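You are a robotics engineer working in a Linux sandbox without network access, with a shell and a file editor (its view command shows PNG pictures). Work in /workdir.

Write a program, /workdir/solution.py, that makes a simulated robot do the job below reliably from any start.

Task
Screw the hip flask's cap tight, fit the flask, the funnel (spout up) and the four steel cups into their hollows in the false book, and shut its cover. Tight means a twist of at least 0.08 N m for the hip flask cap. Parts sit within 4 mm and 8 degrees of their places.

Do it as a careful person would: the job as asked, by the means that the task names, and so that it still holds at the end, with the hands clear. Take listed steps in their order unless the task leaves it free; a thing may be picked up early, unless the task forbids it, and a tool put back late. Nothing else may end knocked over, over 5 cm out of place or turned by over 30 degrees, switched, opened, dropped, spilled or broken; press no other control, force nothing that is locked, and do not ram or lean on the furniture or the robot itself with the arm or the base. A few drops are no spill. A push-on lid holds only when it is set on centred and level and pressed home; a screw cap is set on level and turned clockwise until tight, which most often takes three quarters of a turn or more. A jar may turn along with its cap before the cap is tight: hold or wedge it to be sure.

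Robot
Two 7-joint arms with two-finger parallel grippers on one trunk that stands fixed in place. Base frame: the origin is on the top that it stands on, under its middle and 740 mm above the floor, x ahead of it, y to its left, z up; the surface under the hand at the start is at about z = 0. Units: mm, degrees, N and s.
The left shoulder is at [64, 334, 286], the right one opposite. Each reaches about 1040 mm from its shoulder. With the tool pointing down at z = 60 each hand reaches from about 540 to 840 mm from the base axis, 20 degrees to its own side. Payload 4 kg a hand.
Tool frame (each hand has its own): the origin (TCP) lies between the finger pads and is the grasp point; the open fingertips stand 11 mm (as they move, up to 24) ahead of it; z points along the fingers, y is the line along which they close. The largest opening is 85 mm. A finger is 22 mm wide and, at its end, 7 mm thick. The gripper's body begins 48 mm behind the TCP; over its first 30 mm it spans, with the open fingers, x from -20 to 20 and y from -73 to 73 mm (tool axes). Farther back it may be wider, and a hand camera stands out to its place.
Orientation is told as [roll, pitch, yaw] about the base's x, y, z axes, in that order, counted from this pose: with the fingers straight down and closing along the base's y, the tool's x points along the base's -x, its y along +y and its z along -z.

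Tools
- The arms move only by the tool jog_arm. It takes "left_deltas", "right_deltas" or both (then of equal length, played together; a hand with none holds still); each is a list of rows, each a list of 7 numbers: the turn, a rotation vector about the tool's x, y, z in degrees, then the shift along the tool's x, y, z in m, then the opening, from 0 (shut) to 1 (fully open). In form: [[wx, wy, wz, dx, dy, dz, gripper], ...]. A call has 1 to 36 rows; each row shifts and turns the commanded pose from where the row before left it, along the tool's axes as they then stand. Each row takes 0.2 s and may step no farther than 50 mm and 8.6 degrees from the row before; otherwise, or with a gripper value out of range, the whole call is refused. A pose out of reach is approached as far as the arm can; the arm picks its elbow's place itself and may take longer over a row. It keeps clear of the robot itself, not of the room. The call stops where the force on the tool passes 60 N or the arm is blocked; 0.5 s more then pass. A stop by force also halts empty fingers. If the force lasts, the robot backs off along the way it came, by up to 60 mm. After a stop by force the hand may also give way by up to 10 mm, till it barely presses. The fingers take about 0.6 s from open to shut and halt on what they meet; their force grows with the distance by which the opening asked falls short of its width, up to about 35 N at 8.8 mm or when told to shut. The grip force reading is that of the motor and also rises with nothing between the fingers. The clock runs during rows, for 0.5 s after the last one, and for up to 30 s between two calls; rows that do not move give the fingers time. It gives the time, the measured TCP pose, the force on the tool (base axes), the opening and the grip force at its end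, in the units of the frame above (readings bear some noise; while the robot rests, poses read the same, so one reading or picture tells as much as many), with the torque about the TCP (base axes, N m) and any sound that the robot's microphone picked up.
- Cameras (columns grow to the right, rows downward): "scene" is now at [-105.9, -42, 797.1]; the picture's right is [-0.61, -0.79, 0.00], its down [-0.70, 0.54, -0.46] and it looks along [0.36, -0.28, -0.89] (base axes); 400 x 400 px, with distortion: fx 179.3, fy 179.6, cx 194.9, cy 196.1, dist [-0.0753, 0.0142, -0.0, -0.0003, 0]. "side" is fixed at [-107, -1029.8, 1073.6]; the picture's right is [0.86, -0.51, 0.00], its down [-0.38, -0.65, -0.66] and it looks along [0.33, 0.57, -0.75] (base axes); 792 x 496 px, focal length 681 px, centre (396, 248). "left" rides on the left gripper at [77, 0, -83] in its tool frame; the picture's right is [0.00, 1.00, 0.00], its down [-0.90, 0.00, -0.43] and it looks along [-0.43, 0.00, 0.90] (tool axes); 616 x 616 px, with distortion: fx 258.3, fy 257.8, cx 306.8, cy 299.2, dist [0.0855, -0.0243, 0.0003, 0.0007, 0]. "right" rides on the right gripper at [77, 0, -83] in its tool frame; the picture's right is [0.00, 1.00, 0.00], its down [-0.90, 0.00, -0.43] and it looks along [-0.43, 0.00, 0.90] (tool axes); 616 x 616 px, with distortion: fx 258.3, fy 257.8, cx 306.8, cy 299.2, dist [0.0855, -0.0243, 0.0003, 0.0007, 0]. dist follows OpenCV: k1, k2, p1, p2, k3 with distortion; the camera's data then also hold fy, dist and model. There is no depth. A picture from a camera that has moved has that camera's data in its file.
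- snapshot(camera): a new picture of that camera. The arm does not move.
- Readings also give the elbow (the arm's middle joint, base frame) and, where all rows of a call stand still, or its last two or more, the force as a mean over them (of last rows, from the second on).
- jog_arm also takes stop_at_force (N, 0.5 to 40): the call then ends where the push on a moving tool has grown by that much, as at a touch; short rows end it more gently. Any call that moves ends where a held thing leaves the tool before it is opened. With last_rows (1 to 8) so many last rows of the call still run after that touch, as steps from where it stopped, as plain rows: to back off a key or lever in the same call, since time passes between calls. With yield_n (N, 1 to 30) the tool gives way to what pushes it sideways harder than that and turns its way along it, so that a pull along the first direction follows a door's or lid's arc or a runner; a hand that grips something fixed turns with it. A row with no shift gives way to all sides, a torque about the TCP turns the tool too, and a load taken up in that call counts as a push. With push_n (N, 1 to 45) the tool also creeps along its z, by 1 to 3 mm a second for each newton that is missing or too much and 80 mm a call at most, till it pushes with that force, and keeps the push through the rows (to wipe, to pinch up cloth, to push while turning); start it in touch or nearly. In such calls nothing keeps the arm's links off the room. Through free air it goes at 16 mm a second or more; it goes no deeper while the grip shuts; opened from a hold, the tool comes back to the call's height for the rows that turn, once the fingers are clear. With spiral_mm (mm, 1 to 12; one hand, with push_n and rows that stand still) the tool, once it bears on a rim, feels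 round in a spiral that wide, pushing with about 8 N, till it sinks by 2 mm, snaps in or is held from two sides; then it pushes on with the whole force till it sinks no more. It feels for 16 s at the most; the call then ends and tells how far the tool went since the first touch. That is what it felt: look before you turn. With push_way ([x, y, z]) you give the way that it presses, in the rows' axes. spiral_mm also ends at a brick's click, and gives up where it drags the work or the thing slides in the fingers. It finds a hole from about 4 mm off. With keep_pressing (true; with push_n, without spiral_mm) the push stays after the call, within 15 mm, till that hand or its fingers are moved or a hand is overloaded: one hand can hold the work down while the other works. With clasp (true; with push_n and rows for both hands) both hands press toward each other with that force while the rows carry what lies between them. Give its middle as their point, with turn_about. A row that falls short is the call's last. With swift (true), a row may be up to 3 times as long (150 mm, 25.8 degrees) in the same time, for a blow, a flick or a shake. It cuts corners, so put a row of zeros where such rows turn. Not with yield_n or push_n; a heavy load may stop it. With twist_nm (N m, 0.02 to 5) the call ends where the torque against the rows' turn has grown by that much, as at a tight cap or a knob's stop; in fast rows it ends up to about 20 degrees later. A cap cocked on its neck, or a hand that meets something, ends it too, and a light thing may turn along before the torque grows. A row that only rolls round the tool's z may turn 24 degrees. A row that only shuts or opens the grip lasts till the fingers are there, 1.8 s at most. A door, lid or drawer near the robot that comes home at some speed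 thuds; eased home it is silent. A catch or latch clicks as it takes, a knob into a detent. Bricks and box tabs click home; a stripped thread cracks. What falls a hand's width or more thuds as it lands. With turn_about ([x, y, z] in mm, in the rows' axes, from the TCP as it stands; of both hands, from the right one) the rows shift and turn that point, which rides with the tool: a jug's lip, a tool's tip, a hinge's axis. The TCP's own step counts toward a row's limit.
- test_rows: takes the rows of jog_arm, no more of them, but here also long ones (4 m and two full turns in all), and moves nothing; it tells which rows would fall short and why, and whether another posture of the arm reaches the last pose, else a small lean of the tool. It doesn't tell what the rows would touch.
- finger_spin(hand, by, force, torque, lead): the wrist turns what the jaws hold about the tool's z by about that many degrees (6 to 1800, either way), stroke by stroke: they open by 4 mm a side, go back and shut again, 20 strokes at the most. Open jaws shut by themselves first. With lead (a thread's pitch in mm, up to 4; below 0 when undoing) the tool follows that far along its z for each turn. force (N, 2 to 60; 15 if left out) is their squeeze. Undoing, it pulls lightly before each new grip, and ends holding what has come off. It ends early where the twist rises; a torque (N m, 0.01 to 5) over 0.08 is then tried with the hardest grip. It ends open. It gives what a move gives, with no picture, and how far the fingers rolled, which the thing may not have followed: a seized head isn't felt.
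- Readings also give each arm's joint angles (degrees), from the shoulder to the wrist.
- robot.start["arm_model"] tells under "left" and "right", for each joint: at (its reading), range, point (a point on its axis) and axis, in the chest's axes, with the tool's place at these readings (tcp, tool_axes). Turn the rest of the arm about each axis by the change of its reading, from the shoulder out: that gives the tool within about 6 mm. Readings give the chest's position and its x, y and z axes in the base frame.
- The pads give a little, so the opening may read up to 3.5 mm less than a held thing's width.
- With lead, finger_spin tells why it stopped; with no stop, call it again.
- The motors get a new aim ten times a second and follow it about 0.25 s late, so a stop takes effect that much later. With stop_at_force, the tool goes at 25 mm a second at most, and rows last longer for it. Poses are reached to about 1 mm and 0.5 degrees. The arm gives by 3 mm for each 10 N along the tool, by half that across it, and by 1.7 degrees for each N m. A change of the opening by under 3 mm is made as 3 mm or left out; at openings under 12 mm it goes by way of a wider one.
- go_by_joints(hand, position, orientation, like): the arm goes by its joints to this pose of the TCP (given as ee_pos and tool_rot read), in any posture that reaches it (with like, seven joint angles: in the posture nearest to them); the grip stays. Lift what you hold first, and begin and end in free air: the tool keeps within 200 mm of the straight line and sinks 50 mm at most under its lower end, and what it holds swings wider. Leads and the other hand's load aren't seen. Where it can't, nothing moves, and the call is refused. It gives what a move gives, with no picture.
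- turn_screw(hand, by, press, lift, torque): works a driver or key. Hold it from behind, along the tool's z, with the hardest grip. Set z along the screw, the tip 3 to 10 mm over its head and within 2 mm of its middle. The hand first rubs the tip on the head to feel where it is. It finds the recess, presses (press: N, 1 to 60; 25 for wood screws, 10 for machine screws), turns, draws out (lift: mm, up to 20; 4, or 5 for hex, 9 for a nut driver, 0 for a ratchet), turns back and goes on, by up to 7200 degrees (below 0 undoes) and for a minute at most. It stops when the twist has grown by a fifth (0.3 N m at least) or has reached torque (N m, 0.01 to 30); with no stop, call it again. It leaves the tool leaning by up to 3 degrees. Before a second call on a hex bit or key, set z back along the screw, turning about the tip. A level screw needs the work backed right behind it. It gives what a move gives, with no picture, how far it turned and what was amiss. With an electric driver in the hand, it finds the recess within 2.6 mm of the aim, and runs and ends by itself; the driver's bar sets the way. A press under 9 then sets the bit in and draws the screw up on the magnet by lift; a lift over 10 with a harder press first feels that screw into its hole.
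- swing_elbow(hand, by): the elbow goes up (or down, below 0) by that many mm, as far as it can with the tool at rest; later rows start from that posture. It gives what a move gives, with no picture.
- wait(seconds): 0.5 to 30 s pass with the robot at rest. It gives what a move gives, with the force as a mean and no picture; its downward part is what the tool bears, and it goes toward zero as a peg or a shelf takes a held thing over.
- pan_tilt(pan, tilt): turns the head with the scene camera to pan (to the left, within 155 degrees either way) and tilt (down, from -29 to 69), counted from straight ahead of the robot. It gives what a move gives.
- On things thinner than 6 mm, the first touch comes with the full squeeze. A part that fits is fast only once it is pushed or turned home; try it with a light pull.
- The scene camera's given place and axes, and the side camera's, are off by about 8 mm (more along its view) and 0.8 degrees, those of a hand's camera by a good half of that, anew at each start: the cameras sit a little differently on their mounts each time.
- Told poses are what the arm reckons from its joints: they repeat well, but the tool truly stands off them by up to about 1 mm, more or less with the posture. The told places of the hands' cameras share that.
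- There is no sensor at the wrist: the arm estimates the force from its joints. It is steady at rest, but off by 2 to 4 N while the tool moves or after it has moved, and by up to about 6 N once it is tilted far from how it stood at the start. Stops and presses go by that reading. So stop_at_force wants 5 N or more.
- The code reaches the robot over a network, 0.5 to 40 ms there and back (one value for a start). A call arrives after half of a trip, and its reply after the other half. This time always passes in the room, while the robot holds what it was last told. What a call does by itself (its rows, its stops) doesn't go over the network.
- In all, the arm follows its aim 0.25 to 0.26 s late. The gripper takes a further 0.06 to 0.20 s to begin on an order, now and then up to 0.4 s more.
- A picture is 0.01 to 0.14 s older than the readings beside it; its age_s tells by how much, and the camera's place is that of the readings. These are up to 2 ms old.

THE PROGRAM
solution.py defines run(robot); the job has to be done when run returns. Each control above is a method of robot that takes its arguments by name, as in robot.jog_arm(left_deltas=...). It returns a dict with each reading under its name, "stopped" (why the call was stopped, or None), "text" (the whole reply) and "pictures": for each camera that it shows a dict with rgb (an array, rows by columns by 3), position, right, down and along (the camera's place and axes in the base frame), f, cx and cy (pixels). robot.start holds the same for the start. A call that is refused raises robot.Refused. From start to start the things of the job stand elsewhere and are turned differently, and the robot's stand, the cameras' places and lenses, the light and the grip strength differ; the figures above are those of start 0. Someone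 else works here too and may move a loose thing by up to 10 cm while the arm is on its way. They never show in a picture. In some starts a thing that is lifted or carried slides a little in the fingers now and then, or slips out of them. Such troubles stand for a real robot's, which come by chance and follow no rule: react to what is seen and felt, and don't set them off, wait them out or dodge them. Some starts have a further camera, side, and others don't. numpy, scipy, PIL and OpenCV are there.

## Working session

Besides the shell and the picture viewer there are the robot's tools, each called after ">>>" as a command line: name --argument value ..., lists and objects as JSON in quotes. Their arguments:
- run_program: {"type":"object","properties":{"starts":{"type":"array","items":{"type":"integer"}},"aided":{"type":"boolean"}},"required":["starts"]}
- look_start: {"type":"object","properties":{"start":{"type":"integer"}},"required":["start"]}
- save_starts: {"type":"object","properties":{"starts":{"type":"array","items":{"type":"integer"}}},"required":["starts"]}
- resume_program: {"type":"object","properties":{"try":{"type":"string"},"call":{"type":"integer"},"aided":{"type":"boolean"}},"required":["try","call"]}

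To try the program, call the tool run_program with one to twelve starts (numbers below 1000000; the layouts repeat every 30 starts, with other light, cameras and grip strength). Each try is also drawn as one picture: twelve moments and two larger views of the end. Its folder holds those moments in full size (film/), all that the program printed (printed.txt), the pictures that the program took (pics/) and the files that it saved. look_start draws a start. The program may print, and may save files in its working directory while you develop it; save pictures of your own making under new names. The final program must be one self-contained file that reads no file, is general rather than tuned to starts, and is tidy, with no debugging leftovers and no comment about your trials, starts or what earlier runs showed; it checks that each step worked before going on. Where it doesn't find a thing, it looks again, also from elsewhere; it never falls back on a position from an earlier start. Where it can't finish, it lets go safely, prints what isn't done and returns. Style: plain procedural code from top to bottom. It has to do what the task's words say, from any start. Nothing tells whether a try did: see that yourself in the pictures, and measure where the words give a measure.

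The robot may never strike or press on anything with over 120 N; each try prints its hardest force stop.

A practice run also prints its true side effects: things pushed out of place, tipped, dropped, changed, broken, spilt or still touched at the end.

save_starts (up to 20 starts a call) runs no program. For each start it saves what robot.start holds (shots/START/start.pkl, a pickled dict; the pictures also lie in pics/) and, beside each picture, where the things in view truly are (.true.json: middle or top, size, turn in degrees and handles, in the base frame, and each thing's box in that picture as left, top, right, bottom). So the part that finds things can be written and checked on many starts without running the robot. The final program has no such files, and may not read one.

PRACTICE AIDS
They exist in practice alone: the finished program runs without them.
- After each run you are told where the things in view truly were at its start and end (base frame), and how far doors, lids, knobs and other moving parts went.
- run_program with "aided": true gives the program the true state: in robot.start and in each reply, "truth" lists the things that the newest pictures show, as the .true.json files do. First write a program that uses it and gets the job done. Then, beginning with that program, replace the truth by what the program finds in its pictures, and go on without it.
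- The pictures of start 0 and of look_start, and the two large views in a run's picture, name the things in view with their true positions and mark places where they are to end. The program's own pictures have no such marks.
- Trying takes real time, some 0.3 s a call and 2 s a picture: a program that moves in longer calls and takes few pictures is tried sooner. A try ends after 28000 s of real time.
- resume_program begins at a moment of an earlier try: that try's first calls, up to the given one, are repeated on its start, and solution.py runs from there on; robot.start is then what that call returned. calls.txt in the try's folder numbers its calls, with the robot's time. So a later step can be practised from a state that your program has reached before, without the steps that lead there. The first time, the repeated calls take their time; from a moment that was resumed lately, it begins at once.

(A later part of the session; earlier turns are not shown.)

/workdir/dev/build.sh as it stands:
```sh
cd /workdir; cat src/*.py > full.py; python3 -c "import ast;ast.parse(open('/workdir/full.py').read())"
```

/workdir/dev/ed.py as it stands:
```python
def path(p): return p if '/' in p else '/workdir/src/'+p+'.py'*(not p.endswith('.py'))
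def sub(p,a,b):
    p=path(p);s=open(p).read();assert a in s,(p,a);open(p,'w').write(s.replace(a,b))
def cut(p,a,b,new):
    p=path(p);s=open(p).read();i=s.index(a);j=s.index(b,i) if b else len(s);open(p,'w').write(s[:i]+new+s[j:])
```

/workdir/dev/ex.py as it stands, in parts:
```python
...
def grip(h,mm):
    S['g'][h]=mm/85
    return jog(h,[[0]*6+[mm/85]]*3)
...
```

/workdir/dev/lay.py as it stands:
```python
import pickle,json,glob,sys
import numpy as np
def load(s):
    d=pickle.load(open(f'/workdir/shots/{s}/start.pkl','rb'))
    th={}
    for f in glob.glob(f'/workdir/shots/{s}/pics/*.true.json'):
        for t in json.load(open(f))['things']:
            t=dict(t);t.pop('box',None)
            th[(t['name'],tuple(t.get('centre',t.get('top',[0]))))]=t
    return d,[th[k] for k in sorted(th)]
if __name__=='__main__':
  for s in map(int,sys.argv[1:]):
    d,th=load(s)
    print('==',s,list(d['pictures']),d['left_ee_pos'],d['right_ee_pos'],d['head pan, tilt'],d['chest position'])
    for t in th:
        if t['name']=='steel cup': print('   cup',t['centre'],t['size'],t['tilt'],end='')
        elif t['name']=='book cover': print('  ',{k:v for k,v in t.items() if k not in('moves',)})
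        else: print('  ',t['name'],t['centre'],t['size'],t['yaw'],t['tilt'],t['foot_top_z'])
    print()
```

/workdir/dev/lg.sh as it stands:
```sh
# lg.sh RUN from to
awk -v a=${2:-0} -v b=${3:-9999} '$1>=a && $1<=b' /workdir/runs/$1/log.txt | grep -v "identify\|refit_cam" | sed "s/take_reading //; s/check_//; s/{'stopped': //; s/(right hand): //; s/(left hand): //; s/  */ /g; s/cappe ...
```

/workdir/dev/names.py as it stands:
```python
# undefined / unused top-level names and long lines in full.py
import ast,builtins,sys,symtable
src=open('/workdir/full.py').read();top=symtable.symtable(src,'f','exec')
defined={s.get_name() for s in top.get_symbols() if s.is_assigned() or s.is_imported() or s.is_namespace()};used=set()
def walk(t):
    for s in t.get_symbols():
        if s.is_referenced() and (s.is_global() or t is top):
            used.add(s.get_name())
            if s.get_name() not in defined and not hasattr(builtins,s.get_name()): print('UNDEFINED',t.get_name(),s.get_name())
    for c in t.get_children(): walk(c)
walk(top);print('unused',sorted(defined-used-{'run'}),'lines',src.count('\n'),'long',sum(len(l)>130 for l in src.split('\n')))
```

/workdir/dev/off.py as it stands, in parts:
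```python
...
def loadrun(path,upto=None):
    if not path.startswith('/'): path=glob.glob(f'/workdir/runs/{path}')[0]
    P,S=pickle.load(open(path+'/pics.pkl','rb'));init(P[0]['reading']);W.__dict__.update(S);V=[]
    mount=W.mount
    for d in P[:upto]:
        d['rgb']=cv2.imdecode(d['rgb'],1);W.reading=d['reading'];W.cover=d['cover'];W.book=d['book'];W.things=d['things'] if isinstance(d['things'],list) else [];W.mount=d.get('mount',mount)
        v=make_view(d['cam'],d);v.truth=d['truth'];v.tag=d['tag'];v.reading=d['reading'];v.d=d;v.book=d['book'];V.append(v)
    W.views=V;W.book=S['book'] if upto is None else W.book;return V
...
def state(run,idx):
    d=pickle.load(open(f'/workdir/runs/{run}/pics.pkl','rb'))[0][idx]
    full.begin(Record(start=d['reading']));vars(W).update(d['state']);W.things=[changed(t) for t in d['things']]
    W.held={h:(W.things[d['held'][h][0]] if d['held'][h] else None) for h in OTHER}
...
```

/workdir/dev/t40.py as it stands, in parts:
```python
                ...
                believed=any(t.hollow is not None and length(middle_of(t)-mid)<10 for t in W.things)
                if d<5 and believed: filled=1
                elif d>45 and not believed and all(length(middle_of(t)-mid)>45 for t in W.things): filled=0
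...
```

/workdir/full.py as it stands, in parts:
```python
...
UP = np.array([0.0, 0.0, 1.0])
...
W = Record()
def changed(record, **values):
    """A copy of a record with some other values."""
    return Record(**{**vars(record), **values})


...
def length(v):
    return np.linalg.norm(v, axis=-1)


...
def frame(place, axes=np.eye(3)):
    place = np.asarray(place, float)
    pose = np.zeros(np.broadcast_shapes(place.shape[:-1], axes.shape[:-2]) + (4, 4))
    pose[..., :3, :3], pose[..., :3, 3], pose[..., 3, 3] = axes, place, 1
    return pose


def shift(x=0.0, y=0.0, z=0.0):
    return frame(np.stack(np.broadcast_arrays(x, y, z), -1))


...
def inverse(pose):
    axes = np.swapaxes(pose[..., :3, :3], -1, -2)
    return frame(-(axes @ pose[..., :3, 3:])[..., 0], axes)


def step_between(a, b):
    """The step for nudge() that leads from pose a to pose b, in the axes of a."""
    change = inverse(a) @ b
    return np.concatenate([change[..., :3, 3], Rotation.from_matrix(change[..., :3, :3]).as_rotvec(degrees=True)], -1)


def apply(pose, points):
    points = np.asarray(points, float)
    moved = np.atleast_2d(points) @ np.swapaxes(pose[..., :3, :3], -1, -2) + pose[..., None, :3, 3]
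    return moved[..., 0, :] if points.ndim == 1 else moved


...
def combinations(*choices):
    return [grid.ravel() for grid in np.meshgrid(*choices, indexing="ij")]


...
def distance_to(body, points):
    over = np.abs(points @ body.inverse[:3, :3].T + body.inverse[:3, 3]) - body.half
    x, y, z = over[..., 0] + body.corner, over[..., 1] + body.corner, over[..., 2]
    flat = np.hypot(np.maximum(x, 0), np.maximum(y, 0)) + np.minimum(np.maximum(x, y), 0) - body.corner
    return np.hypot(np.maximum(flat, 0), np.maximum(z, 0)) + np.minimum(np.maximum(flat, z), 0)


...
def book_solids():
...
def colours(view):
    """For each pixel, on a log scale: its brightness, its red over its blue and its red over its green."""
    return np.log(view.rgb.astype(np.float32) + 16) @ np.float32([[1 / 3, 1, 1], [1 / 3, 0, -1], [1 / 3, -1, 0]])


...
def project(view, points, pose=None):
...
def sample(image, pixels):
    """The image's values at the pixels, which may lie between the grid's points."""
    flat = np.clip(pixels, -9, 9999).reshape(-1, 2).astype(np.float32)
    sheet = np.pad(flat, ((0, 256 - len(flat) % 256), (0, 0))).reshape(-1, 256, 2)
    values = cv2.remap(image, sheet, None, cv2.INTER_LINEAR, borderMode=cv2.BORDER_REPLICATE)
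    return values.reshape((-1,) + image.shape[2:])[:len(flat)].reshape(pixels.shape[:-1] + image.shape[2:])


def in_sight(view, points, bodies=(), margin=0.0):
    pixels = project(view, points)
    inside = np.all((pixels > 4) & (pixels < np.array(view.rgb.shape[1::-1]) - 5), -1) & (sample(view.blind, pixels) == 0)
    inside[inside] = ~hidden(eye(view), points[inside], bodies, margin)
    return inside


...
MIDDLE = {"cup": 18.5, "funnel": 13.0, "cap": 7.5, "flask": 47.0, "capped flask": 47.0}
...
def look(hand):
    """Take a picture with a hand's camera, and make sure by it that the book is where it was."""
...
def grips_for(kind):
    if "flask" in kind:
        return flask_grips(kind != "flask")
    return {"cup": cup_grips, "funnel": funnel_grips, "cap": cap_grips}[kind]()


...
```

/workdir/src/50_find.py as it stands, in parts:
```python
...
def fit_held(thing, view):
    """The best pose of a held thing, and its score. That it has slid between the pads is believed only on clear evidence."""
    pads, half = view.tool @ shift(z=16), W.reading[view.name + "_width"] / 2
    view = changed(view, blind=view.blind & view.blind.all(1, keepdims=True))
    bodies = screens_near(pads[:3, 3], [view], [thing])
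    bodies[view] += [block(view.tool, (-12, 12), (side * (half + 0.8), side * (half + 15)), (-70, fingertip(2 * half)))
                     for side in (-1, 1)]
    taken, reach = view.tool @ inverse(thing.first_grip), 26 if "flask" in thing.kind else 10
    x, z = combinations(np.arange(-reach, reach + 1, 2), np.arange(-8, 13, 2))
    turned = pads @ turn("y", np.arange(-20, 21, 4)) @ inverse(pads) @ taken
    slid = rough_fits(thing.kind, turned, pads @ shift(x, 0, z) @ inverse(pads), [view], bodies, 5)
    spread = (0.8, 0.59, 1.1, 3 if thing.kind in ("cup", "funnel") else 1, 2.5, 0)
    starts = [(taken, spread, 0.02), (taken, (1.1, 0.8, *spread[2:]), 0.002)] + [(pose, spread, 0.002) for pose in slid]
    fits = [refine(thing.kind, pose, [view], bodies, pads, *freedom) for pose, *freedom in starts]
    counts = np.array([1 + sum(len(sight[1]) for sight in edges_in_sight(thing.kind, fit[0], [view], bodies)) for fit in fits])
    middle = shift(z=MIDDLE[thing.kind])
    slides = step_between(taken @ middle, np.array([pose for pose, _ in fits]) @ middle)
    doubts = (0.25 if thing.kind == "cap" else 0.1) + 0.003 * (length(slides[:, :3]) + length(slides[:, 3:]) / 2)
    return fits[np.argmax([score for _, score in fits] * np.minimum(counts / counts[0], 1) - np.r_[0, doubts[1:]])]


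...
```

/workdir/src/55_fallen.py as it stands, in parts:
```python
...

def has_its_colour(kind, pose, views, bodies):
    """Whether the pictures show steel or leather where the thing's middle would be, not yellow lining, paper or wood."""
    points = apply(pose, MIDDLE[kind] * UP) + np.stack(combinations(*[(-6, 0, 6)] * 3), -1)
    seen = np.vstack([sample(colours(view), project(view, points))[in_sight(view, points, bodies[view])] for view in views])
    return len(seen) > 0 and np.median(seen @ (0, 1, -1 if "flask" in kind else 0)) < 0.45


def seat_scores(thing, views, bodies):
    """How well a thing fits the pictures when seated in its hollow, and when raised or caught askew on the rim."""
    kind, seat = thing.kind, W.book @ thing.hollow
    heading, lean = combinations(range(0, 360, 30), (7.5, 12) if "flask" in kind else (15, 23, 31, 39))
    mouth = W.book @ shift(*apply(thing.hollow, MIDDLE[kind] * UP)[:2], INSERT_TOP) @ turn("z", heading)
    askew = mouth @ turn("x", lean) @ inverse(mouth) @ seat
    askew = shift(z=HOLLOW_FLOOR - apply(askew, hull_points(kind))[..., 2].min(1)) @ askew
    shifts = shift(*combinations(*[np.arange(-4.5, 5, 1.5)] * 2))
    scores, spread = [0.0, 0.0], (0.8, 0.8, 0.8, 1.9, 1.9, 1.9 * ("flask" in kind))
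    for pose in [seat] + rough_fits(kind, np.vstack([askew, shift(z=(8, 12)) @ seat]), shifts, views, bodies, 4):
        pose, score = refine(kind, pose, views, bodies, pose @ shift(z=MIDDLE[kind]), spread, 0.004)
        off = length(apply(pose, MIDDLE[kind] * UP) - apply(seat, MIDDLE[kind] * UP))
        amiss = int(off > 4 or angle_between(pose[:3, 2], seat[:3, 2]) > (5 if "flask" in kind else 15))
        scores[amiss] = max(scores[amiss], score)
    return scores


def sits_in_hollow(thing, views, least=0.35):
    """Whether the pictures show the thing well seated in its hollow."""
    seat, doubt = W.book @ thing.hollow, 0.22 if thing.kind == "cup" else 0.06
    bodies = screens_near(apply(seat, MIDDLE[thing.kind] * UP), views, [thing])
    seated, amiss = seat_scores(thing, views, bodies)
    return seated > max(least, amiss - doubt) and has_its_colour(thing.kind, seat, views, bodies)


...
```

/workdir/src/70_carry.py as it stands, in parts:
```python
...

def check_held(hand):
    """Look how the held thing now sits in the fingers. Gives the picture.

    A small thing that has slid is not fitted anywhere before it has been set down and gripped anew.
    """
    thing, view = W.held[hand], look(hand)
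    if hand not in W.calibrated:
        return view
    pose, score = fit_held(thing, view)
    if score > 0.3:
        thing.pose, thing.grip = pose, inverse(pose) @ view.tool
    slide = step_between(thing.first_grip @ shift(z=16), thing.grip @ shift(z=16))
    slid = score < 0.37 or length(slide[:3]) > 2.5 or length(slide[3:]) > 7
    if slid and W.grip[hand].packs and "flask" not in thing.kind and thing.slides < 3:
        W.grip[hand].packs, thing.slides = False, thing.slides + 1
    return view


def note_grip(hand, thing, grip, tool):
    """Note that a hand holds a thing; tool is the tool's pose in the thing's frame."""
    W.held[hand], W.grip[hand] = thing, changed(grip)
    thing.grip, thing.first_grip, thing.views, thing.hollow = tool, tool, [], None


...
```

```bash
cd /workdir/dev && sed -i "s/if d<5 and believed/if d<(10 if kind=='funnel' else 5) and believed/" t40.py && timeout 560 python3 t40.py && python3 - <<'EOF'
import pickle,numpy as np
np.set_printoptions(precision=2,suppress=True,linewidth=170)
R=pickle.load(open('/tmp/col.pkl','rb'))
q=[0,1,10,50,90,99,100]
for kind in('funnel','cup'):
    for f in(1,0):
        X=[r for r in R if r[2]==kind and r[3]==f];c=np.array([r[4] for r in X]);ref=np.array([r[5] for r in X])
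        print(kind,f,len(X))
        for name,v in(('R/B',c[:,1]),('G/B',c[:,1]-c[:,2]),('G/B-R/G',c[:,1]-2*c[:,2]),('rel R/B',(c-ref)[:,1])): print('   ',name.ljust(8),np.nanpercentile(v,q))
        if f: print([(r[0],r[1],r[4][1].round(2)) for r in sorted(X,key=lambda r:-r[4][1])[:8]])
print(np.nanpercentile([r[5] for r in R],q,axis=0).T)
print([ (r[1],r[2],r[3],r[4]) for r in R if r[0]=='054_start206' and r[1] in (34,35) and r[3]])
EOF
```

```text
4662
funnel 1 535
    R/B      [-0.04 -0.01  0.06  0.17  0.3   0.41  0.48]
    G/B      [-0.03 -0.    0.02  0.09  0.17  0.24  0.29]
    G/B-R/G  [-0.09 -0.07 -0.04  0.01  0.06  0.1   0.13]
    rel R/B  [-0.    0.14  0.2   0.31  0.41  0.47  0.49]
[('049_start183', 46, np.float32(0.48)), ('049_start183', 63, np.float32(0.43)), ('054_start206', 56, np.float32(0.42)), ('054_start206', 71, np.float32(0.42)), ('054_start206', 61, np.float32(0.42)), ('049_start185', 34, np.float32(0.41)), ('049_start184', 77, np.float32(0.4)), ('049_start181', 67, np.float32(0.39))]
funnel 0 332
    R/B      [0.06 0.15 0.67 0.8  0.89 1.04 1.11]
    G/B      [0.01 0.08 0.53 0.61 0.67 0.74 0.78]
    G/B-R/G  [-0.03  0.01  0.37  0.41  0.48  0.49  0.51]
    rel R/B  [-0.03  0.41  0.84  0.98  1.05  1.08  1.14]
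cup 1 1603
    R/B      [-0.5  -0.39 -0.19  0.04  0.14  0.23  0.31]
    G/B      [-0.37 -0.29 -0.16  0.01  0.07  0.13  0.18]
    G/B-R/G  [-0.3  -0.24 -0.14 -0.02  0.03  0.05  0.08]
    rel R/B  [-0.28 -0.2  -0.04  0.19  0.25  0.3   0.44]
[('038_start152', 77, np.float32(0.31)), ('049_start184', 74, np.float32(0.3)), ('049_start184', 75, np.float32(0.29)), ('033_start66', 57, np.float32(0.28)), ('049_start184', 74, np.float32(0.28)), ('049_start184', 62, np.float32(0.27)), ('049_start184', 75, np.float32(0.27)), ('054_start206', 81, np.float32(0.26))]
cup 0 1738
    R/B      [-0.33 -0.19 -0.    0.68  0.85  0.97  1.1 ]
    G/B      [-0.24 -0.14 -0.02  0.49  0.62  0.68  0.77]
    G/B-R/G  [-0.22 -0.15 -0.07  0.29  0.4   0.45  0.5 ]
    rel R/B  [-0.09  0.02  0.2   0.86  0.99  1.07  1.14]
[[ 3.44  3.61  3.9   4.13  4.36  4.52  4.7 ]
 [-0.39 -0.33 -0.25 -0.15 -0.07  0.02  0.21]
 [-0.12 -0.11 -0.08 -0.02  0.03  0.06  0.09]]
[]
```

```bash
cd /workdir/dev && grep -n "colours(" ../src/*.py; sed -n 1,30p ../src/30_cam.py; sed -n 120,177p ../src/55_fallen.py; cat t10.py; cat ../runs/053_start203/pics/176_right.json | head -c 700; sh lg.sh 054_start203 230 330 200 | grep -v "go_by\|swing_e"
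```

```text
../src/30_cam.py:31:def colours(view):
../src/30_cam.py:83:        shade = sample(colours(view), project(view, points))[..., 0]
../src/30_cam.py:97:        warmth = sample(colours(view), project(view, points))[..., 1]
../src/40_book.py:42:    colour = sample(colours(view), project(view, points))
../src/40_book.py:43:    warmth = np.where(in_sight(view, points), colour[..., 1], np.median(colours(view)[..., 1])).astype(np.float32)
../src/50_find.py:8:    smooth = cv2.GaussianBlur(colours(view), (0, 0), 0.6) * np.float32([1, 1.3, 0.7])
../src/50_find.py:86:            contrast = sample(colours(view), project(view, rim)) - sample(colours(view), project(view, hole))
../src/50_find.py:146:        colour = ndimage.gaussian_filter(sample(colours(view), project(view, points)), (0.8, 0.8, 0), order=(1, 0, 0))
../src/55_fallen.py:18:    seen = np.vstack([sample(colours(view), project(view, points))[in_sight(view, points, bodies[view])] for view in views])
../src/55_fallen.py:134:    reds = [sample(colours(view), project(view, around))[..., 2] * in_sight(view, around, view.screens) for view in views]
../src/75_cover.py:57:        red = cv2.GaussianBlur(colours(view) @ np.float32([0, -1, 2]), (0, 0), 0.7)
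# ---------------------------------------------------------------- pictures

def make_view(name, picture):
    """A picture with its camera, the bodies that may hide things in it, and the pixels that its own gripper takes up."""
    rgb = np.asarray(picture["rgb"])
    axes = np.array([picture["right"], picture["down"], picture["along"]]).T
    view = Record(name=name, rgb=rgb, told=frame(picture["position"], Rotation.from_matrix(axes).as_matrix()),
                  focal=np.array([picture["f"], picture.get("fy", picture["f"])]),
                  centre=np.array([picture["cx"], picture["cy"]]), dist=picture.get("dist", np.zeros(5)),
                  blind=np.zeros(rgb.shape[:2], np.uint8), cover=W.cover, heeded=1.0, odd=None)
    view.screens = [body for hand in OTHER for body in arm_solids(hand)[:3 if hand == name else None]]
    view.screens += [body for body in stand_solids() if body.name != "head"] + book_solids()
    view.things = [body for thing in W.things for body in thing_solids(thing)]
    if name in OTHER:
        view.tool = tool_pose(name)
        spheres = hand_spheres(W.reading[name + "_width"])
        spheres = spheres[(spheres[:, 2] > -100) & (spheres[:, 0] < 30)]
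        centres = apply(view.tool, spheres[:, :3])
        sizes = (spheres[:, 3] + 3) * view.focal[0] / np.maximum(apply(inverse(camera(view)), centres)[:, 2], 30)
        for pixel, size in zip(project(view, centres), sizes):
            cv2.circle(view.blind, pixel.round().astype(int).tolist(), int(size), 1, -1)
        view.blind[int(project(view, apply(view.tool, (20, 0, -51)))[1]):] = 1
    return view


def snapshot(name):
    return make_view(name, W.robot.snapshot(camera=name)["pictures"][name])


@lru_cache(12)

def knurl_shows(pose, views):
    """How well the grooves along the cap's side fit the pictures. They tell its attitude better than its outline does."""
    points = apply(pose, np.vstack([ring((0, 0), 9.2, 2.5)[0] + z * UP for z in (4, 7.5, 11)]))
    outward = unit(np.cross(pose[:3, 2], np.cross(points - pose[:3, 3], pose[:3, 2])))
    facing = [(np.sum(outward * unit(eye(view) - points), 1) > 0.45) & in_sight(view, points, view.screens) for view in views]
    return agreement([(view, points[shows], pose[:3, 2]) for view, shows in zip(views, facing)], np.eye(4)[None], 0.8)[0]


def reddest(views, places):
    """The point near the places in the book's frame that looks most like the flask's leather in all the pictures."""
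    points = np.vstack([np.stack(combinations(range(-42, 43, 6), range(-42, 43, 6), range(-12, 40, 8)), -1) + place
                        for place in places])
    around = apply(W.book, points)[:, None] + np.stack(combinations((-14, 0, 14), (-14, 0, 14), (-7, 7)), -1)
    reds = [sample(colours(view), project(view, around))[..., 2] * in_sight(view, around, view.screens) for view in views]
    return points[np.argmax(np.sum(np.mean(np.clip(reds, 0.3, 0.55), -1) ** 0.5, 0))]


def fit_fallen(kind, views, places):
    """The thing that best fits the pictures when it lies anyhow near one of the places in the book's frame, and its score."""
    blanked, places = [without_known_edges(view) for view in views], [reddest(views, places)] if "flask" in kind else places
    bodies = {view: view.screens for view in views + blanked}
    rough = sorted((fit for place in places for fit in rough_falls(kind, blanked, place, bodies)), key=lambda fit: -fit[0])
    likely = [pose for _, pose in rough[:300]
              if has_its_colour(kind, pose, views, bodies) and distance_to(book_solids()[-1], apply(pose, MIDDLE[kind] * UP)) > 4]
    fits = [refine_fallen(kind, pose, views) for pose in likely[:60 if kind == "cap" else 20]] or [(rough[0][1], 0.0)]
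    if "flask" in kind:
        fits += [fit for pose, _ in sorted(fits, key=lambda fit: -fit[1])[:8] for fit in fits_round(kind, pose, views, blanked)]
    if kind == "cap":
        fits = [(pose, score + np.clip(knurl_shows(pose, views) - 0.04, 0, 0.16)) for pose, score in fits]
    pose, score = max(fits, key=lambda fit: fit[1])
    thing = new_thing(kind, pose, views)
    set_right_way_round(thing, views)
    return thing, score


def borne_out(thing, views):
    """Whether further pictures show a fallen thing as it was fitted. They also serve to improve its pose."""
    thing.views = views + thing.views
    thing.pose = refine_fallen(thing.kind, thing.pose, thing.views)[0]
    set_right_way_round(thing, thing.views)
    sights = edges_in_sight(thing.kind, thing.pose, views, {view: view.screens for view in views})
    return agreement(sights, shift(*combinations(*[(-0.7, 0, 0.7)] * 3)), 0).max() > (0.27 if "flask" in thing.kind else 0.33)


def find_fallen(hand, places):
    """Add the missing things that sit in their hollows, or lie askew near places in the book's frame."""
    views = close_views(hand, apply(W.book, np.mean(places, 0)), 3, 220)
    for kind in missing():
        seated = [new_thing(kind, W.book @ hollow, hollow=hollow) for hollow in empty_hollows(kind)]
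        found = [thing for thing in seated if sits_in_hollow(thing, views, 0.42)]
        if not found:
            thing, score = fit_fallen(kind, views, places)
            if score > (0.35 if "flask" in kind else 0.46) and borne_out(thing, close_views(hand, middle_of(thing), 2)):
                found = [thing]
        W.things += found[:1]


# held fits vs truth, from the grip as taken
from off import *
HALF={'flask':53,'cap':7.5,'funnel':19,'cup':18.5}
def cases(runs):
    for run in runs:
        V=loadrun(run);first={}
        for i,v in enumerate(V):
            h=v.name
            if h not in OTHER: continue
            if not v.d['held'][h]: first.pop(h,None);continue
            t=v.d['things'][v.d['held'][h][0]]
            if h not in first or first[h][0]!=t.kind or v.tag[-4]=='tighten_cap': first[h]=(t.kind,t.grip,v.tool)
            if 'check_held' not in v.tag: continue
            W.mount=v.d['mount'];W.things=v.d['things'];W.book=v.book;W.reading=v.reading;W.grip=v.d['grips']
            t.grip=t.first_grip=first[h][1];t.down=-first[h][2][2,:3];t.pose=v.tool@inverse(t.grip)
            k=t.kind.split()[-1];T=[x for x in v.truth or [] if KIND.get(x['name'])==k]
            if not T: continue
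            x=min(T,key=lambda x:length(apply(t.pose,UP*HALF[k])-x['centre']))
            yield run,i,v,t,x
def err(t,pose,x): return np.r_[apply(pose,UP*HALF[t.kind.split()[-1]])-x['centre'],angle_between(pose[:3,2],UP)-x['tilt']]
if __name__=='__main__':
    R={}
    for run,i,v,t,x in cases(sys.argv[1:]):
        pose,sc=fit_held(t,v)[:2];e0,e=err(t,t.pose,x),err(t,pose,x);s=step_between(inverse(pose)@v.tool@shift(z=14),t.grip@shift(z=14))
        R.setdefault(t.kind,[]).append(np.r_[length(e0[:2]),e0[2:],length(e[:2]),e[2:],sc,s])
        if length(e[:3])>2.3 or abs(e[3])>3.5 or sc<.45: print(run,i,t.kind,W.grip[v.name].tilt,'nom',e0,'fit',e,f'{sc:.2f}',s[:5])
    for k,r in R.items():
        r=np.array(r);print(k,len(r),'med nom',np.median(np.abs(r[:,:3]),0),'fit',np.median(np.abs(r[:,3:6]),0),'rms fit',np.sqrt(np.mean(r[:,3:6]**2,0)),'score',r[:,6].min().round(2),r[:,6].mean().round(2),'med step',np.median(r[:,7:12],0))
{"position": [642.8, -456.8, 190.3], "right": [0.4996, -0.8663, -0.0003], "down": [-0.4555, -0.2623, -0.8507], "along": [0.7369, 0.4252, -0.5256], "f": 258.3, "cx": 306.8, "cy": 299.2, "fy": 257.8, "dist": [0.0855, -0.0243, 0.0003, 0.0007, 0], "model": "radial", "age_s": 0.051}248.4 PLAN G [ 616 -448 33] right tilt 0 w18.5 cost 33 cover 150 final False to [ 611 -165 0] 
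248.4 SLIDE G [-50.6 10.6 86.4 89.7] down [ 0. -0. 1.] w 0.0
250.7 TROUBLE the G has slipped out of the fingers [0.44, 0.58]
250.7 set_down TROUBLE the G has slipped out of the fingers [0.44, 0.58]
250.7 back_off 
259.6 find_things missing [] pics 26 (3s)
259.6 PLAN G [ 648 -348 9] right tilt -96 w58 cost 6 cover 150 final True to [ 418 -355 16] 
266.9 resting G [0.66, 0.69] err[ 0.3 -0.1 -0.2] tilt 90/90 
274.0 take right G tilt -96 w 58.0
275.7 held 0.52 w58.0 [ 0.4 -0.2 0.2 0. ] err[ 0.1 0.3 -0.1] tilt 90/90 pic27 
279.1 held 0.67 w58.0 [ 0.6 0.1 -0.1 0.1] err[-0.2 0.3 -0.6] tilt 90/90 pic28 
281.6 held 0.62 w58.0 [ 0.5 -0.1 -0.2 0.2] err[-0.2 0.3 -0.4] tilt 90/90 pic29 
287.0 right [384.0, -325.0, 31.4] 'row 6 FORCE'} 
290.5 sits_in_hollow G n1 0.63 0.63 True 
290.5 set_down right [ 418 -355 16] (21s)
290.5 PLAN funnel [ 318 -606 0] right tilt -15 w8.6 cost 4 cover 150 final True to [ 294 -246 6] 
295.0 resting funnel [0.62, 0.69] err[ 0.8 -0.1 0. ] tilt 0/0 
302.0 take right funnel tilt -15 w 8.8
303.7 held 0.67 w8.8 [-0. -0.3 -0.7 -0.4] err[ 0.4 -0.2 -0.6] tilt 1/0 pic32 
311.6 held 0.60 w8.8 [ 0. -0.2 -0.9 -0.3] err[ 0.2 -0.1 -0.2] tilt 0/1 pic33 
314.1 held 0.59 w8.8 [ 0.2 -0.2 -0.7 -0.8] err[ 0.1 -0.3 -0.2] tilt 0/1 pic34 
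318.9 right [299.3, -247.6, 54.9] 'row 6 FORCE'} 
322.4 sits_in_hollow funnel n1 0.53 0.52 True 
322.4 set_down right [ 294 -246 6] (21s)
322.4 PLAN cup [ 482 -464 0] right tilt 0 w37 cost 2 cover 150 final True to [ 421 -257 6] 
327.8 resting cup [0.59, 0.57] err[0.6 0.2 0.5] tilt 0/0 
```

```bash
cd /workdir/dev && python3 - <<'EOF'
from ed import *
cut('55_fallen.py','def has_its_colour','def seat_scores','''def tints(kind, pose, views, bodies):
    """How yellow and how warm the pictures are where the thing's middle would be.

    Lining and paper are yellow, leather and wood are warm, and steel is neither.
    """
    points = apply(pose, MIDDLE[kind] * UP) + np.stack(combinations(*[(-6, 0, 6)] * 3), -1)
    seen = np.vstack([sample(colours(view), project(view, points))[in_sight(view, points, bodies[view])] for view in views])
    return np.median(seen @ [[0, 0], [1, 1], [-2, 0]], 0) if len(seen) else np.full(2, np.inf)


''')
sub('55_fallen.py','and has_its_colour(thing.kind, seat, views, bodies)','and tints(thing.kind, seat, views, bodies)[0] < 0.22')
sub('55_fallen.py','''    likely = [pose for _, pose in rough[:300]
              if has_its_colour(kind, pose, views, bodies) and distance_to(book_solids()[-1], apply(pose, MIDDLE[kind] * UP)) > 4]
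''','''    likely = [pose for _, pose in rough[:300] if all(tints(kind, pose, views, bodies) < (0.26, 2 if "flask" in kind else 0.5))
              and distance_to(book_solids()[-1], apply(pose, MIDDLE[kind] * UP)) > 4]
''')
EOF
sh build.sh; sed -n 10,30p ../src/55_fallen.py; cat > t41.py <<'EOF'
from off import *
import json
V=loadrun('054_start203');v0=V[27];state('054_start203',27);rel=inverse(v0.told)@v0.tool
t=W.held['right'];grip=None
for n in (176,186,188):
    j=json.load(open(f'/workdir/runs/053_start203/pics/{n}_right.json'));j['rgb']=cv2.imread(f'/workdir/runs/053_start203/pics/{n}_right.png')[...,::-1]
    told=frame(j['position'],Rotation.from_matrix(np.array([j['right'],j['down'],j['along']]).T).as_matrix())
    v=changed(v0,rgb=j['rgb'],told=told,tool=told@rel,screens=[],things=[])
    if grip is None: grip=max([g for g in grips_for(t.kind) if g.packs],key=lambda g:(v.tool@inverse(g.pose))[2,2])
    t.grip=t.first_grip=grip.pose;t.pose=v.tool@inverse(grip.pose);t0=time.time()
    p,s=fit_held(t,v);print(n,grip.tilt,round(s,2),step_between(t.pose,p),time.time()-t0)
EOF
python3 t41.py; sed -i 's/26 if "flask" in thing.kind else 10/48 if "flask" in thing.kind else 10/' ../src/50_find.py; sh build.sh; python3 t41.py; sed -n '/^def rough_fits/,/^def /p' ../src/50_find.py
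```

```text
def empty_hollows(kind):
    filled = [thing.hollow[:3, 3] for thing in W.things if thing.hollow is not None]
    return [hollow for hollow in hollows(kind) if all(length(hollow[:3, 3] - place) > 20 for place in filled)]


def tints(kind, pose, views, bodies):
    """How yellow and how warm the pictures are where the thing's middle would be.

    Lining and paper are yellow, leather and wood are warm, and steel is neither.
    """
    points = apply(pose, MIDDLE[kind] * UP) + np.stack(combinations(*[(-6, 0, 6)] * 3), -1)
    seen = np.vstack([sample(colours(view), project(view, points))[in_sight(view, points, bodies[view])] for view in views])
    return np.median(seen @ [[0, 0], [1, 1], [-2, 0]], 0) if len(seen) else np.full(2, np.inf)


def seat_scores(thing, views, bodies):
    """How well a thing fits the pictures when seated in its hollow, and when raised or caught askew on the rim."""
    kind, seat = thing.kind, W.book @ thing.hollow
    heading, lean = combinations(range(0, 360, 30), (7.5, 12) if "flask" in kind else (15, 23, 31, 39))
    mouth = W.book @ shift(*apply(thing.hollow, MIDDLE[kind] * UP)[:2], INSERT_TOP) @ turn("z", heading)
    askew = mouth @ turn("x", lean) @ inverse(mouth) @ seat
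176 84 0.12 [-0.4 -0.7  0.4 -0.3  0.  -0.1] 0.17662453651428223
186 84 0.36 [-0.2 -8.  11.   3.1  0.1 -0.8] 0.15879392623901367
188 84 0.27 [-0.4 -1.6 17.6 -2.1  0.1 -1.1] 0.162139892578125
176 84 0.46 [ -0.5  -5.2 -50.1  -4.9   0.   -0.2] 0.17074084281921387
186 84 0.36 [-0.2 -8.  11.   3.1  0.1 -0.8] 0.1771554946899414
188 84 0.29 [-0.6 -9.  17.4  0.9 -0.   0.1] 0.1693575382232666
def rough_fits(kind, poses, shifts, views, bodies, count=3):
    """The few best of the poses, each moved by whichever of the shifts suits it best."""
    scores = np.array([agreement(edges_in_sight(kind, pose, views, bodies), shifts, 1.2) for pose in poses])
    return [shifts[np.argmax(scores[i])] @ poses[i] for i in np.argsort(-scores.max(1))[:count]]


def fit_resting(kind, lean, place, views, bodies, reach=21.0):
```

```bash
cd /workdir && cat runs/0{35,38,40,48,49,50,54}*/log.txt | awk '/note_grip take/{k=$0} /check_held/{ if (k ~ /flask/) print $3, $4, k}' | awk '{w=substr($2,2)+0; t=$(NF-2); if (w>50 && (t>=70||t<=-70)) print $1}' | sort -n | awk '{a[NR]=$1} END{print NR; for(i=1;i<=14;i++) printf "%s ",a[i]; print a[int(NR/2)]}'; cat runs/0{35,38,40,48,49,50,54}*/log.txt | grep "SLIDE.*flask" | cut -c1-110 | awk '$NF>5' | head -40; grep -n "first_grip\|\.slides" src/*.py
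```

```text
0
              
475.8 SLIDE capped flask [ 0.  -0.1 -1.5 -4.6] down [0.1 0.  1. ] w 58.0
424.3 SLIDE capped flask [-0.9 -0.5 -1.7 -6.9] down [ 0.1 -0.   1. ] w 58.0
431.2 SLIDE capped flask [0.5 0.1 0.3 6.7] down [ 0.1 -0.   1. ] w 58.0
328.4 SLIDE capped flask [-5.   1.5  0.9  2.5] down [ 0.1 -0.   1. ] w 58.1
302.9 SLIDE capped flask [ 0.2 -0.5  2.8  3.3] down [ 0.1 -0.   1. ] w 58.0
305.9 SLIDE capped flask [ 1.4 -0.3  3.6  3.5] down [0.1 0.  1. ] w 58.0
310.9 SLIDE capped flask [ 0.6 -0.2 -0.5 -5.7] down [0.2 0.  1. ] w 58.0
133.2 SLIDE flask [ 3.3 -0.5  3.5 -0.9] down [0.7 0.  0.7] w 58.0
1192.9 SLIDE capped flask [-0.9  0.2  3.1  0. ] down [ 0. -0.  1.] w 58.0
1716.5 SLIDE capped flask [-0.  -0.8  7.3 -1. ] down [-0. -0.  1.] w 58.0
275.2 SLIDE capped flask [-4.7  0.3  1.3  0.2] down [0.3 0.6 0.7] w 58.0
350.0 SLIDE capped flask [-0.6 -0.4 -1.2 -5.9] down [0.1 0.  1. ] w 58.0
380.6 SLIDE capped flask [-0.9 -0.4 -0.6 -7. ] down [0.3 0.  0.9] w 58.0
396.2 SLIDE capped flask [-0.3 -0.  -1.1 -7. ] down [0.4 0.  0.9] w 58.0
368.9 SLIDE capped flask [-2.1 -0.2  3.1  1. ] down [ 0.2 -0.   1. ] w 58.1
321.2 SLIDE capped flask [-6.   1.3 -1.2  3.8] down [ 0.1 -0.   1. ] w 58.0
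456.5 SLIDE capped flask [ 0.6 -0.5  5.9 -0.5] down [-0.9  0.   0.4] w 20.1
603.3 SLIDE capped flask [-1.9  0.3  5.1  0.4] down [0.9 0.  0.4] w 20.1
290.9 SLIDE capped flask [-0.4 -0.2 -1.2 -6.7] down [ 0.2 -0.   1. ] w 58.0
307.9 SLIDE capped flask [-0.9 -0.2 -0.8 -6.9] down [ 0.3 -0.   0.9] w 58.0
353.6 SLIDE capped flask [ 0.3 -0.7 -1.1 -5.7] down [ 0.2 -0.   1. ] w 58.0
368.4 SLIDE capped flask [-0.3 -0.2 -0.9 -6.9] down [ 0.3 -0.   0.9] w 58.0
420.1 SLIDE capped flask [ 0.6  0.1 -0.2 -6. ] down [ 0.2 -0.   1. ] w 58.0
476.6 SLIDE capped flask [-2.  -0.1  4.7  2.8] down [ 0.1 -0.   1. ] w 57.9
488.1 SLIDE capped flask [-0.   0.3 -0.4  5.6] down [ 0.1 -0.   1. ] w 57.9
503.5 SLIDE capped flask [-0.3 -0.2  0.2  4.7] down [ 0. -0.  1.] w 57.9
522.4 SLIDE capped flask [ 0.4 -0.5  0.1  7.7] down [-0.1 -0.   1. ] w 57.9
527.7 SLIDE capped flask [ 0.2  0.3 -1.1 -4.8] down [-0.1  0.   1. ] w 57.9
430.1 SLIDE capped flask [-0.7 -0.5  2.7  3.2] down [-0.1  0.   1. ] w 58.1
src/45_things.py:29:    """While a thing is held, grip is the tool's pose in its frame, and first_grip what that was when the fingers shut.
src/45_things.py:33:    return Record(kind=kind, pose=pose, views=list(views), grip=None, first_grip=None, slides=0, hollow=hollow)
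src/50_find.py:120:    taken, reach = view.tool @ inverse(thing.first_grip), 48 if "flask" in thing.kind else 10
src/70_carry.py:294:    slide = step_between(thing.first_grip @ shift(z=16), thing.grip @ shift(z=16))
src/70_carry.py:296:    if slid and W.grip[hand].packs and "flask" not in thing.kind and thing.slides < 3:
src/70_carry.py:297:        W.grip[hand].packs, thing.slides = False, thing.slides + 1
src/70_carry.py:304:    thing.grip, thing.first_grip, thing.views, thing.hollow = tool, tool, [], None
src/80_cap.py:78:    travel(hand, solve(hand, turning_poses(hand, over, over @ cap.first_grip)[0]))
```

```bash
cd /workdir; python3 - <<'EOF'
import glob,re,numpy as np
S=[]
for f in sorted(glob.glob('runs/0[345]*/log.txt')):
    if f<'runs/035': continue
    cur=None
    for l in open(f):
        m=re.search(r' take (\w+) (.*) tilt (-?\d+) w ([\d.]+)',l)
        if m: cur=(m[2],int(m[3]),float(m[4]))
        m=re.search(r'check_held ([\d.]+) w([\d.]+)',l)
        if m and cur and cur[0]=='capped flask' and abs(cur[1])>=70 and cur[2]>50 and float(m[2])>50: S.append((float(m[1]),f[5:18],l[:130].strip()))
S.sort();print(len(S),np.percentile([s[0] for s in S],[1,5,10,50]))
for s in S[:12]: print(s[1:])
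EOF
```

```text
259 [0.5058 0.56   0.58   0.63  ]
('050_start190/', '502.3 check_held 0.12 w58.1 [-0.1 -0.  -0.3  0. ] err[-1.1 -1.4 57.4] tilt 0/0 pic44')
('049_start181/', '484.1 check_held 0.42 w58.0 [-0.5  0.6 -0.5  0.1] err[0.  0.3 0.3] tilt 90/90 pic45')
('049_start181/', '473.3 check_held 0.50 w58.0 [ 0.3  0.5 -0.7 -0.2] err[-0.3 -1.1  0.6] tilt 90/90 pic44')
('050_start196/', '482.1 check_held 0.51 w57.9 [ 0.3  0.2  1.2 -1.3] err[-1.4  1.8  2.3] tilt 92/93 pic52 (2s)')
('054_start203/', '275.7 check_held 0.52 w58.0 [ 0.4 -0.2  0.2  0. ] err[ 0.1  0.3 -0.1] tilt 90/90 pic27')
('050_start196/', '484.9 check_held 0.53 w57.9 [ 0.1  0.2  1.2 -1.3] err[-1.7  2.3  2.1] tilt 90/91 pic53 (2s)')
('037_start141/', '311.7 check_held 0.54 w58.0 [-0.1  0.6  1.6  0.3] err[ 0.4  0.3 -0.1] tilt 0/0 pic28')
('050_start196/', '502.0 check_held 0.54 w57.9 [ 2.   0.2  0.9 -6.6] err[-1.1  2.2  2.1] tilt 90/92 pic55')
('049_start179/', '353.3 check_held 0.55 w58.1 [0.3 0.4 0.6 0.7] err[ 0.2 -0.9  0.1] tilt 1/0 pic30')
('037_start141/', '318.1 check_held 0.56 w58.0 [-0.1  0.4  1.   0. ] err[-0.2 -0.1 -0.3] tilt 90/90 pic29')
('038_start136/', '501.4 check_held 0.56 w57.9 [-1.   0.2  1.2  3.1] err[-1.2 -0.4  0.1] tilt 90/90 pic58')
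('038_start138/', '345.7 check_held 0.56 w58.0 [-4.7  0.1  0.5 12.2] err[ 0.9 -0.5 -0.2] tilt 90/90 pic37')
```

```bash
cd /workdir/dev && sh lg.sh 050_start190 495 560 180 | grep -v "go_by\|swing_e" | head -12; python3 - <<'EOF'
from ed import *
sub('50_find.py','48 if "flask"','52 if "flask"')
cut('70_carry.py','def check_held','def note_grip','''def check_held(hand):
    """Look how the held thing now sits in the fingers. Gives the picture.

    A thing that has slid much for its size is not fitted anywhere before it has been set down and gripped anew.
    """
    thing, view = W.held[hand], look(hand)
    if hand not in W.calibrated:
        return view
    pose, score = fit_held(thing, view)
    if score > 0.3:
        thing.pose, thing.grip = pose, inverse(pose) @ view.tool
    slide = length(step_between(thing.first_grip @ shift(z=16), thing.grip @ shift(z=16)).reshape(2, 3))
    slid = score < 0.37 or any(slide > ((18, 25) if "flask" in thing.kind else (2.5, 7)))
    if slid and W.grip[hand].packs and thing.slides < 3:
        W.grip[hand].packs, thing.slides = False, thing.slides + 1
    if slide[0] > 18 and score > 0.4:
        thing.first_grip = thing.grip
    return view


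''')
EOF
sed -n 28,34p ../src/45_things.py; sh build.sh; sed -i 's/t.grip=t.first_grip=grip.pose;t.pose=v.tool@inverse(grip.pose)/t.grip=t.first_grip=grip.pose;t.pose=v.tool@inverse(grip.pose)/; s/print(n,grip.tilt,/grip.pose=inverse(p)@v.tool;print(n,grip.tilt,/' t41.py; python3 t41.py; python3 t10.py 050_start190 050_start196 049_start181 049_start179 038_start138 050_start191 050_start192 | grep flask
```

```text
500.6 take left G tilt 78 w 58.1
502.3 held 0.12 w58.1 [-0.1 -0. -0.3 0. ] err[-1.1 -1.4 57.4] tilt 0/0 pic44 
506.8 TROUBLE the G has slipped out of the fingers [0.19, 0.12]
506.8 set_down TROUBLE the G has slipped out of the fingers [0.19, 0.12]
506.8 back_off 
def new_thing(kind, pose, views=(), hollow=None):
    """While a thing is held, grip is the tool's pose in its frame, and first_grip what that was when the fingers shut.

    hollow is its pose in the book once it is packed.
    """
    return Record(kind=kind, pose=pose, views=list(views), grip=None, first_grip=None, slides=0, hollow=hollow)

176 84 0.72 [ -0.4  -1.5 -55.7  -0.4   0.1  -0.9] 0.20429205894470215
186 84 0.62 [-0.1 -0.4 -0.  -0.1 -0.   0.2] 0.18745851516723633
188 84 0.66 [-0.3 30.7  5.6 19.1  0.3 -0.4] 0.1862039566040039
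050_start190 44 capped flask 78 nom [-1.1 -1.4 57.4  0.2] fit [-2.8  1.8  3.4  0.3] 0.70 [-53.5  -1.8   8.    1.9  -0.4]
050_start196 52 capped flask 84 nom [-1.5  1.8  4.  -2.7] fit [-1.4  1.8  2.3 -1.4] 0.51 [ 0.1  0.1  1.6  0.2 -1.3]
050_start196 53 capped flask 84 nom [-1.9  2.4  3.8 -2.2] fit [-1.7  2.3  2.1 -0.9] 0.53 [-0.1  0.1  1.5  0.4 -1.3]
050_start196 54 capped flask 84 nom [-2.1  2.7  4.  -8.5] fit [-1.8  2.6  2.6 -2. ] 0.57 [ 0.   0.1  0.7  0.2 -6.5]
050_start196 55 capped flask 84 nom [-1.   1.8  3.9 -8.2] fit [-1.1  2.2  2.1 -1.6] 0.54 [ 0.5  0.1  1.1  0.3 -6.6]
049_start181 44 capped flask 90 nom [-0.1 -0.3 -0.7  0.1] fit [-2.1 -2.2  0.7  0.2] 0.65 [ 0.6  2.7 -1.4  0.1 -0.1]
capped flask 100 med nom [0.7 0.8 0.5] fit [0.9 0.4 0.3] rms fit [1.2 0.8 0.6] score 0.5 0.63 med step [-0.1  0.   0.2  0.1  0. ]
```

```bash
cd /workdir && (cd dev && python3 names.py) && cp full.py dev/full_055.py && cat solution.py
```

```text
unused [] lines 2529 long 0
import sys; sys.path.insert(0,'/workdir/dev')
from rec import *
def run(robot): guarded(full.run,robot)
```

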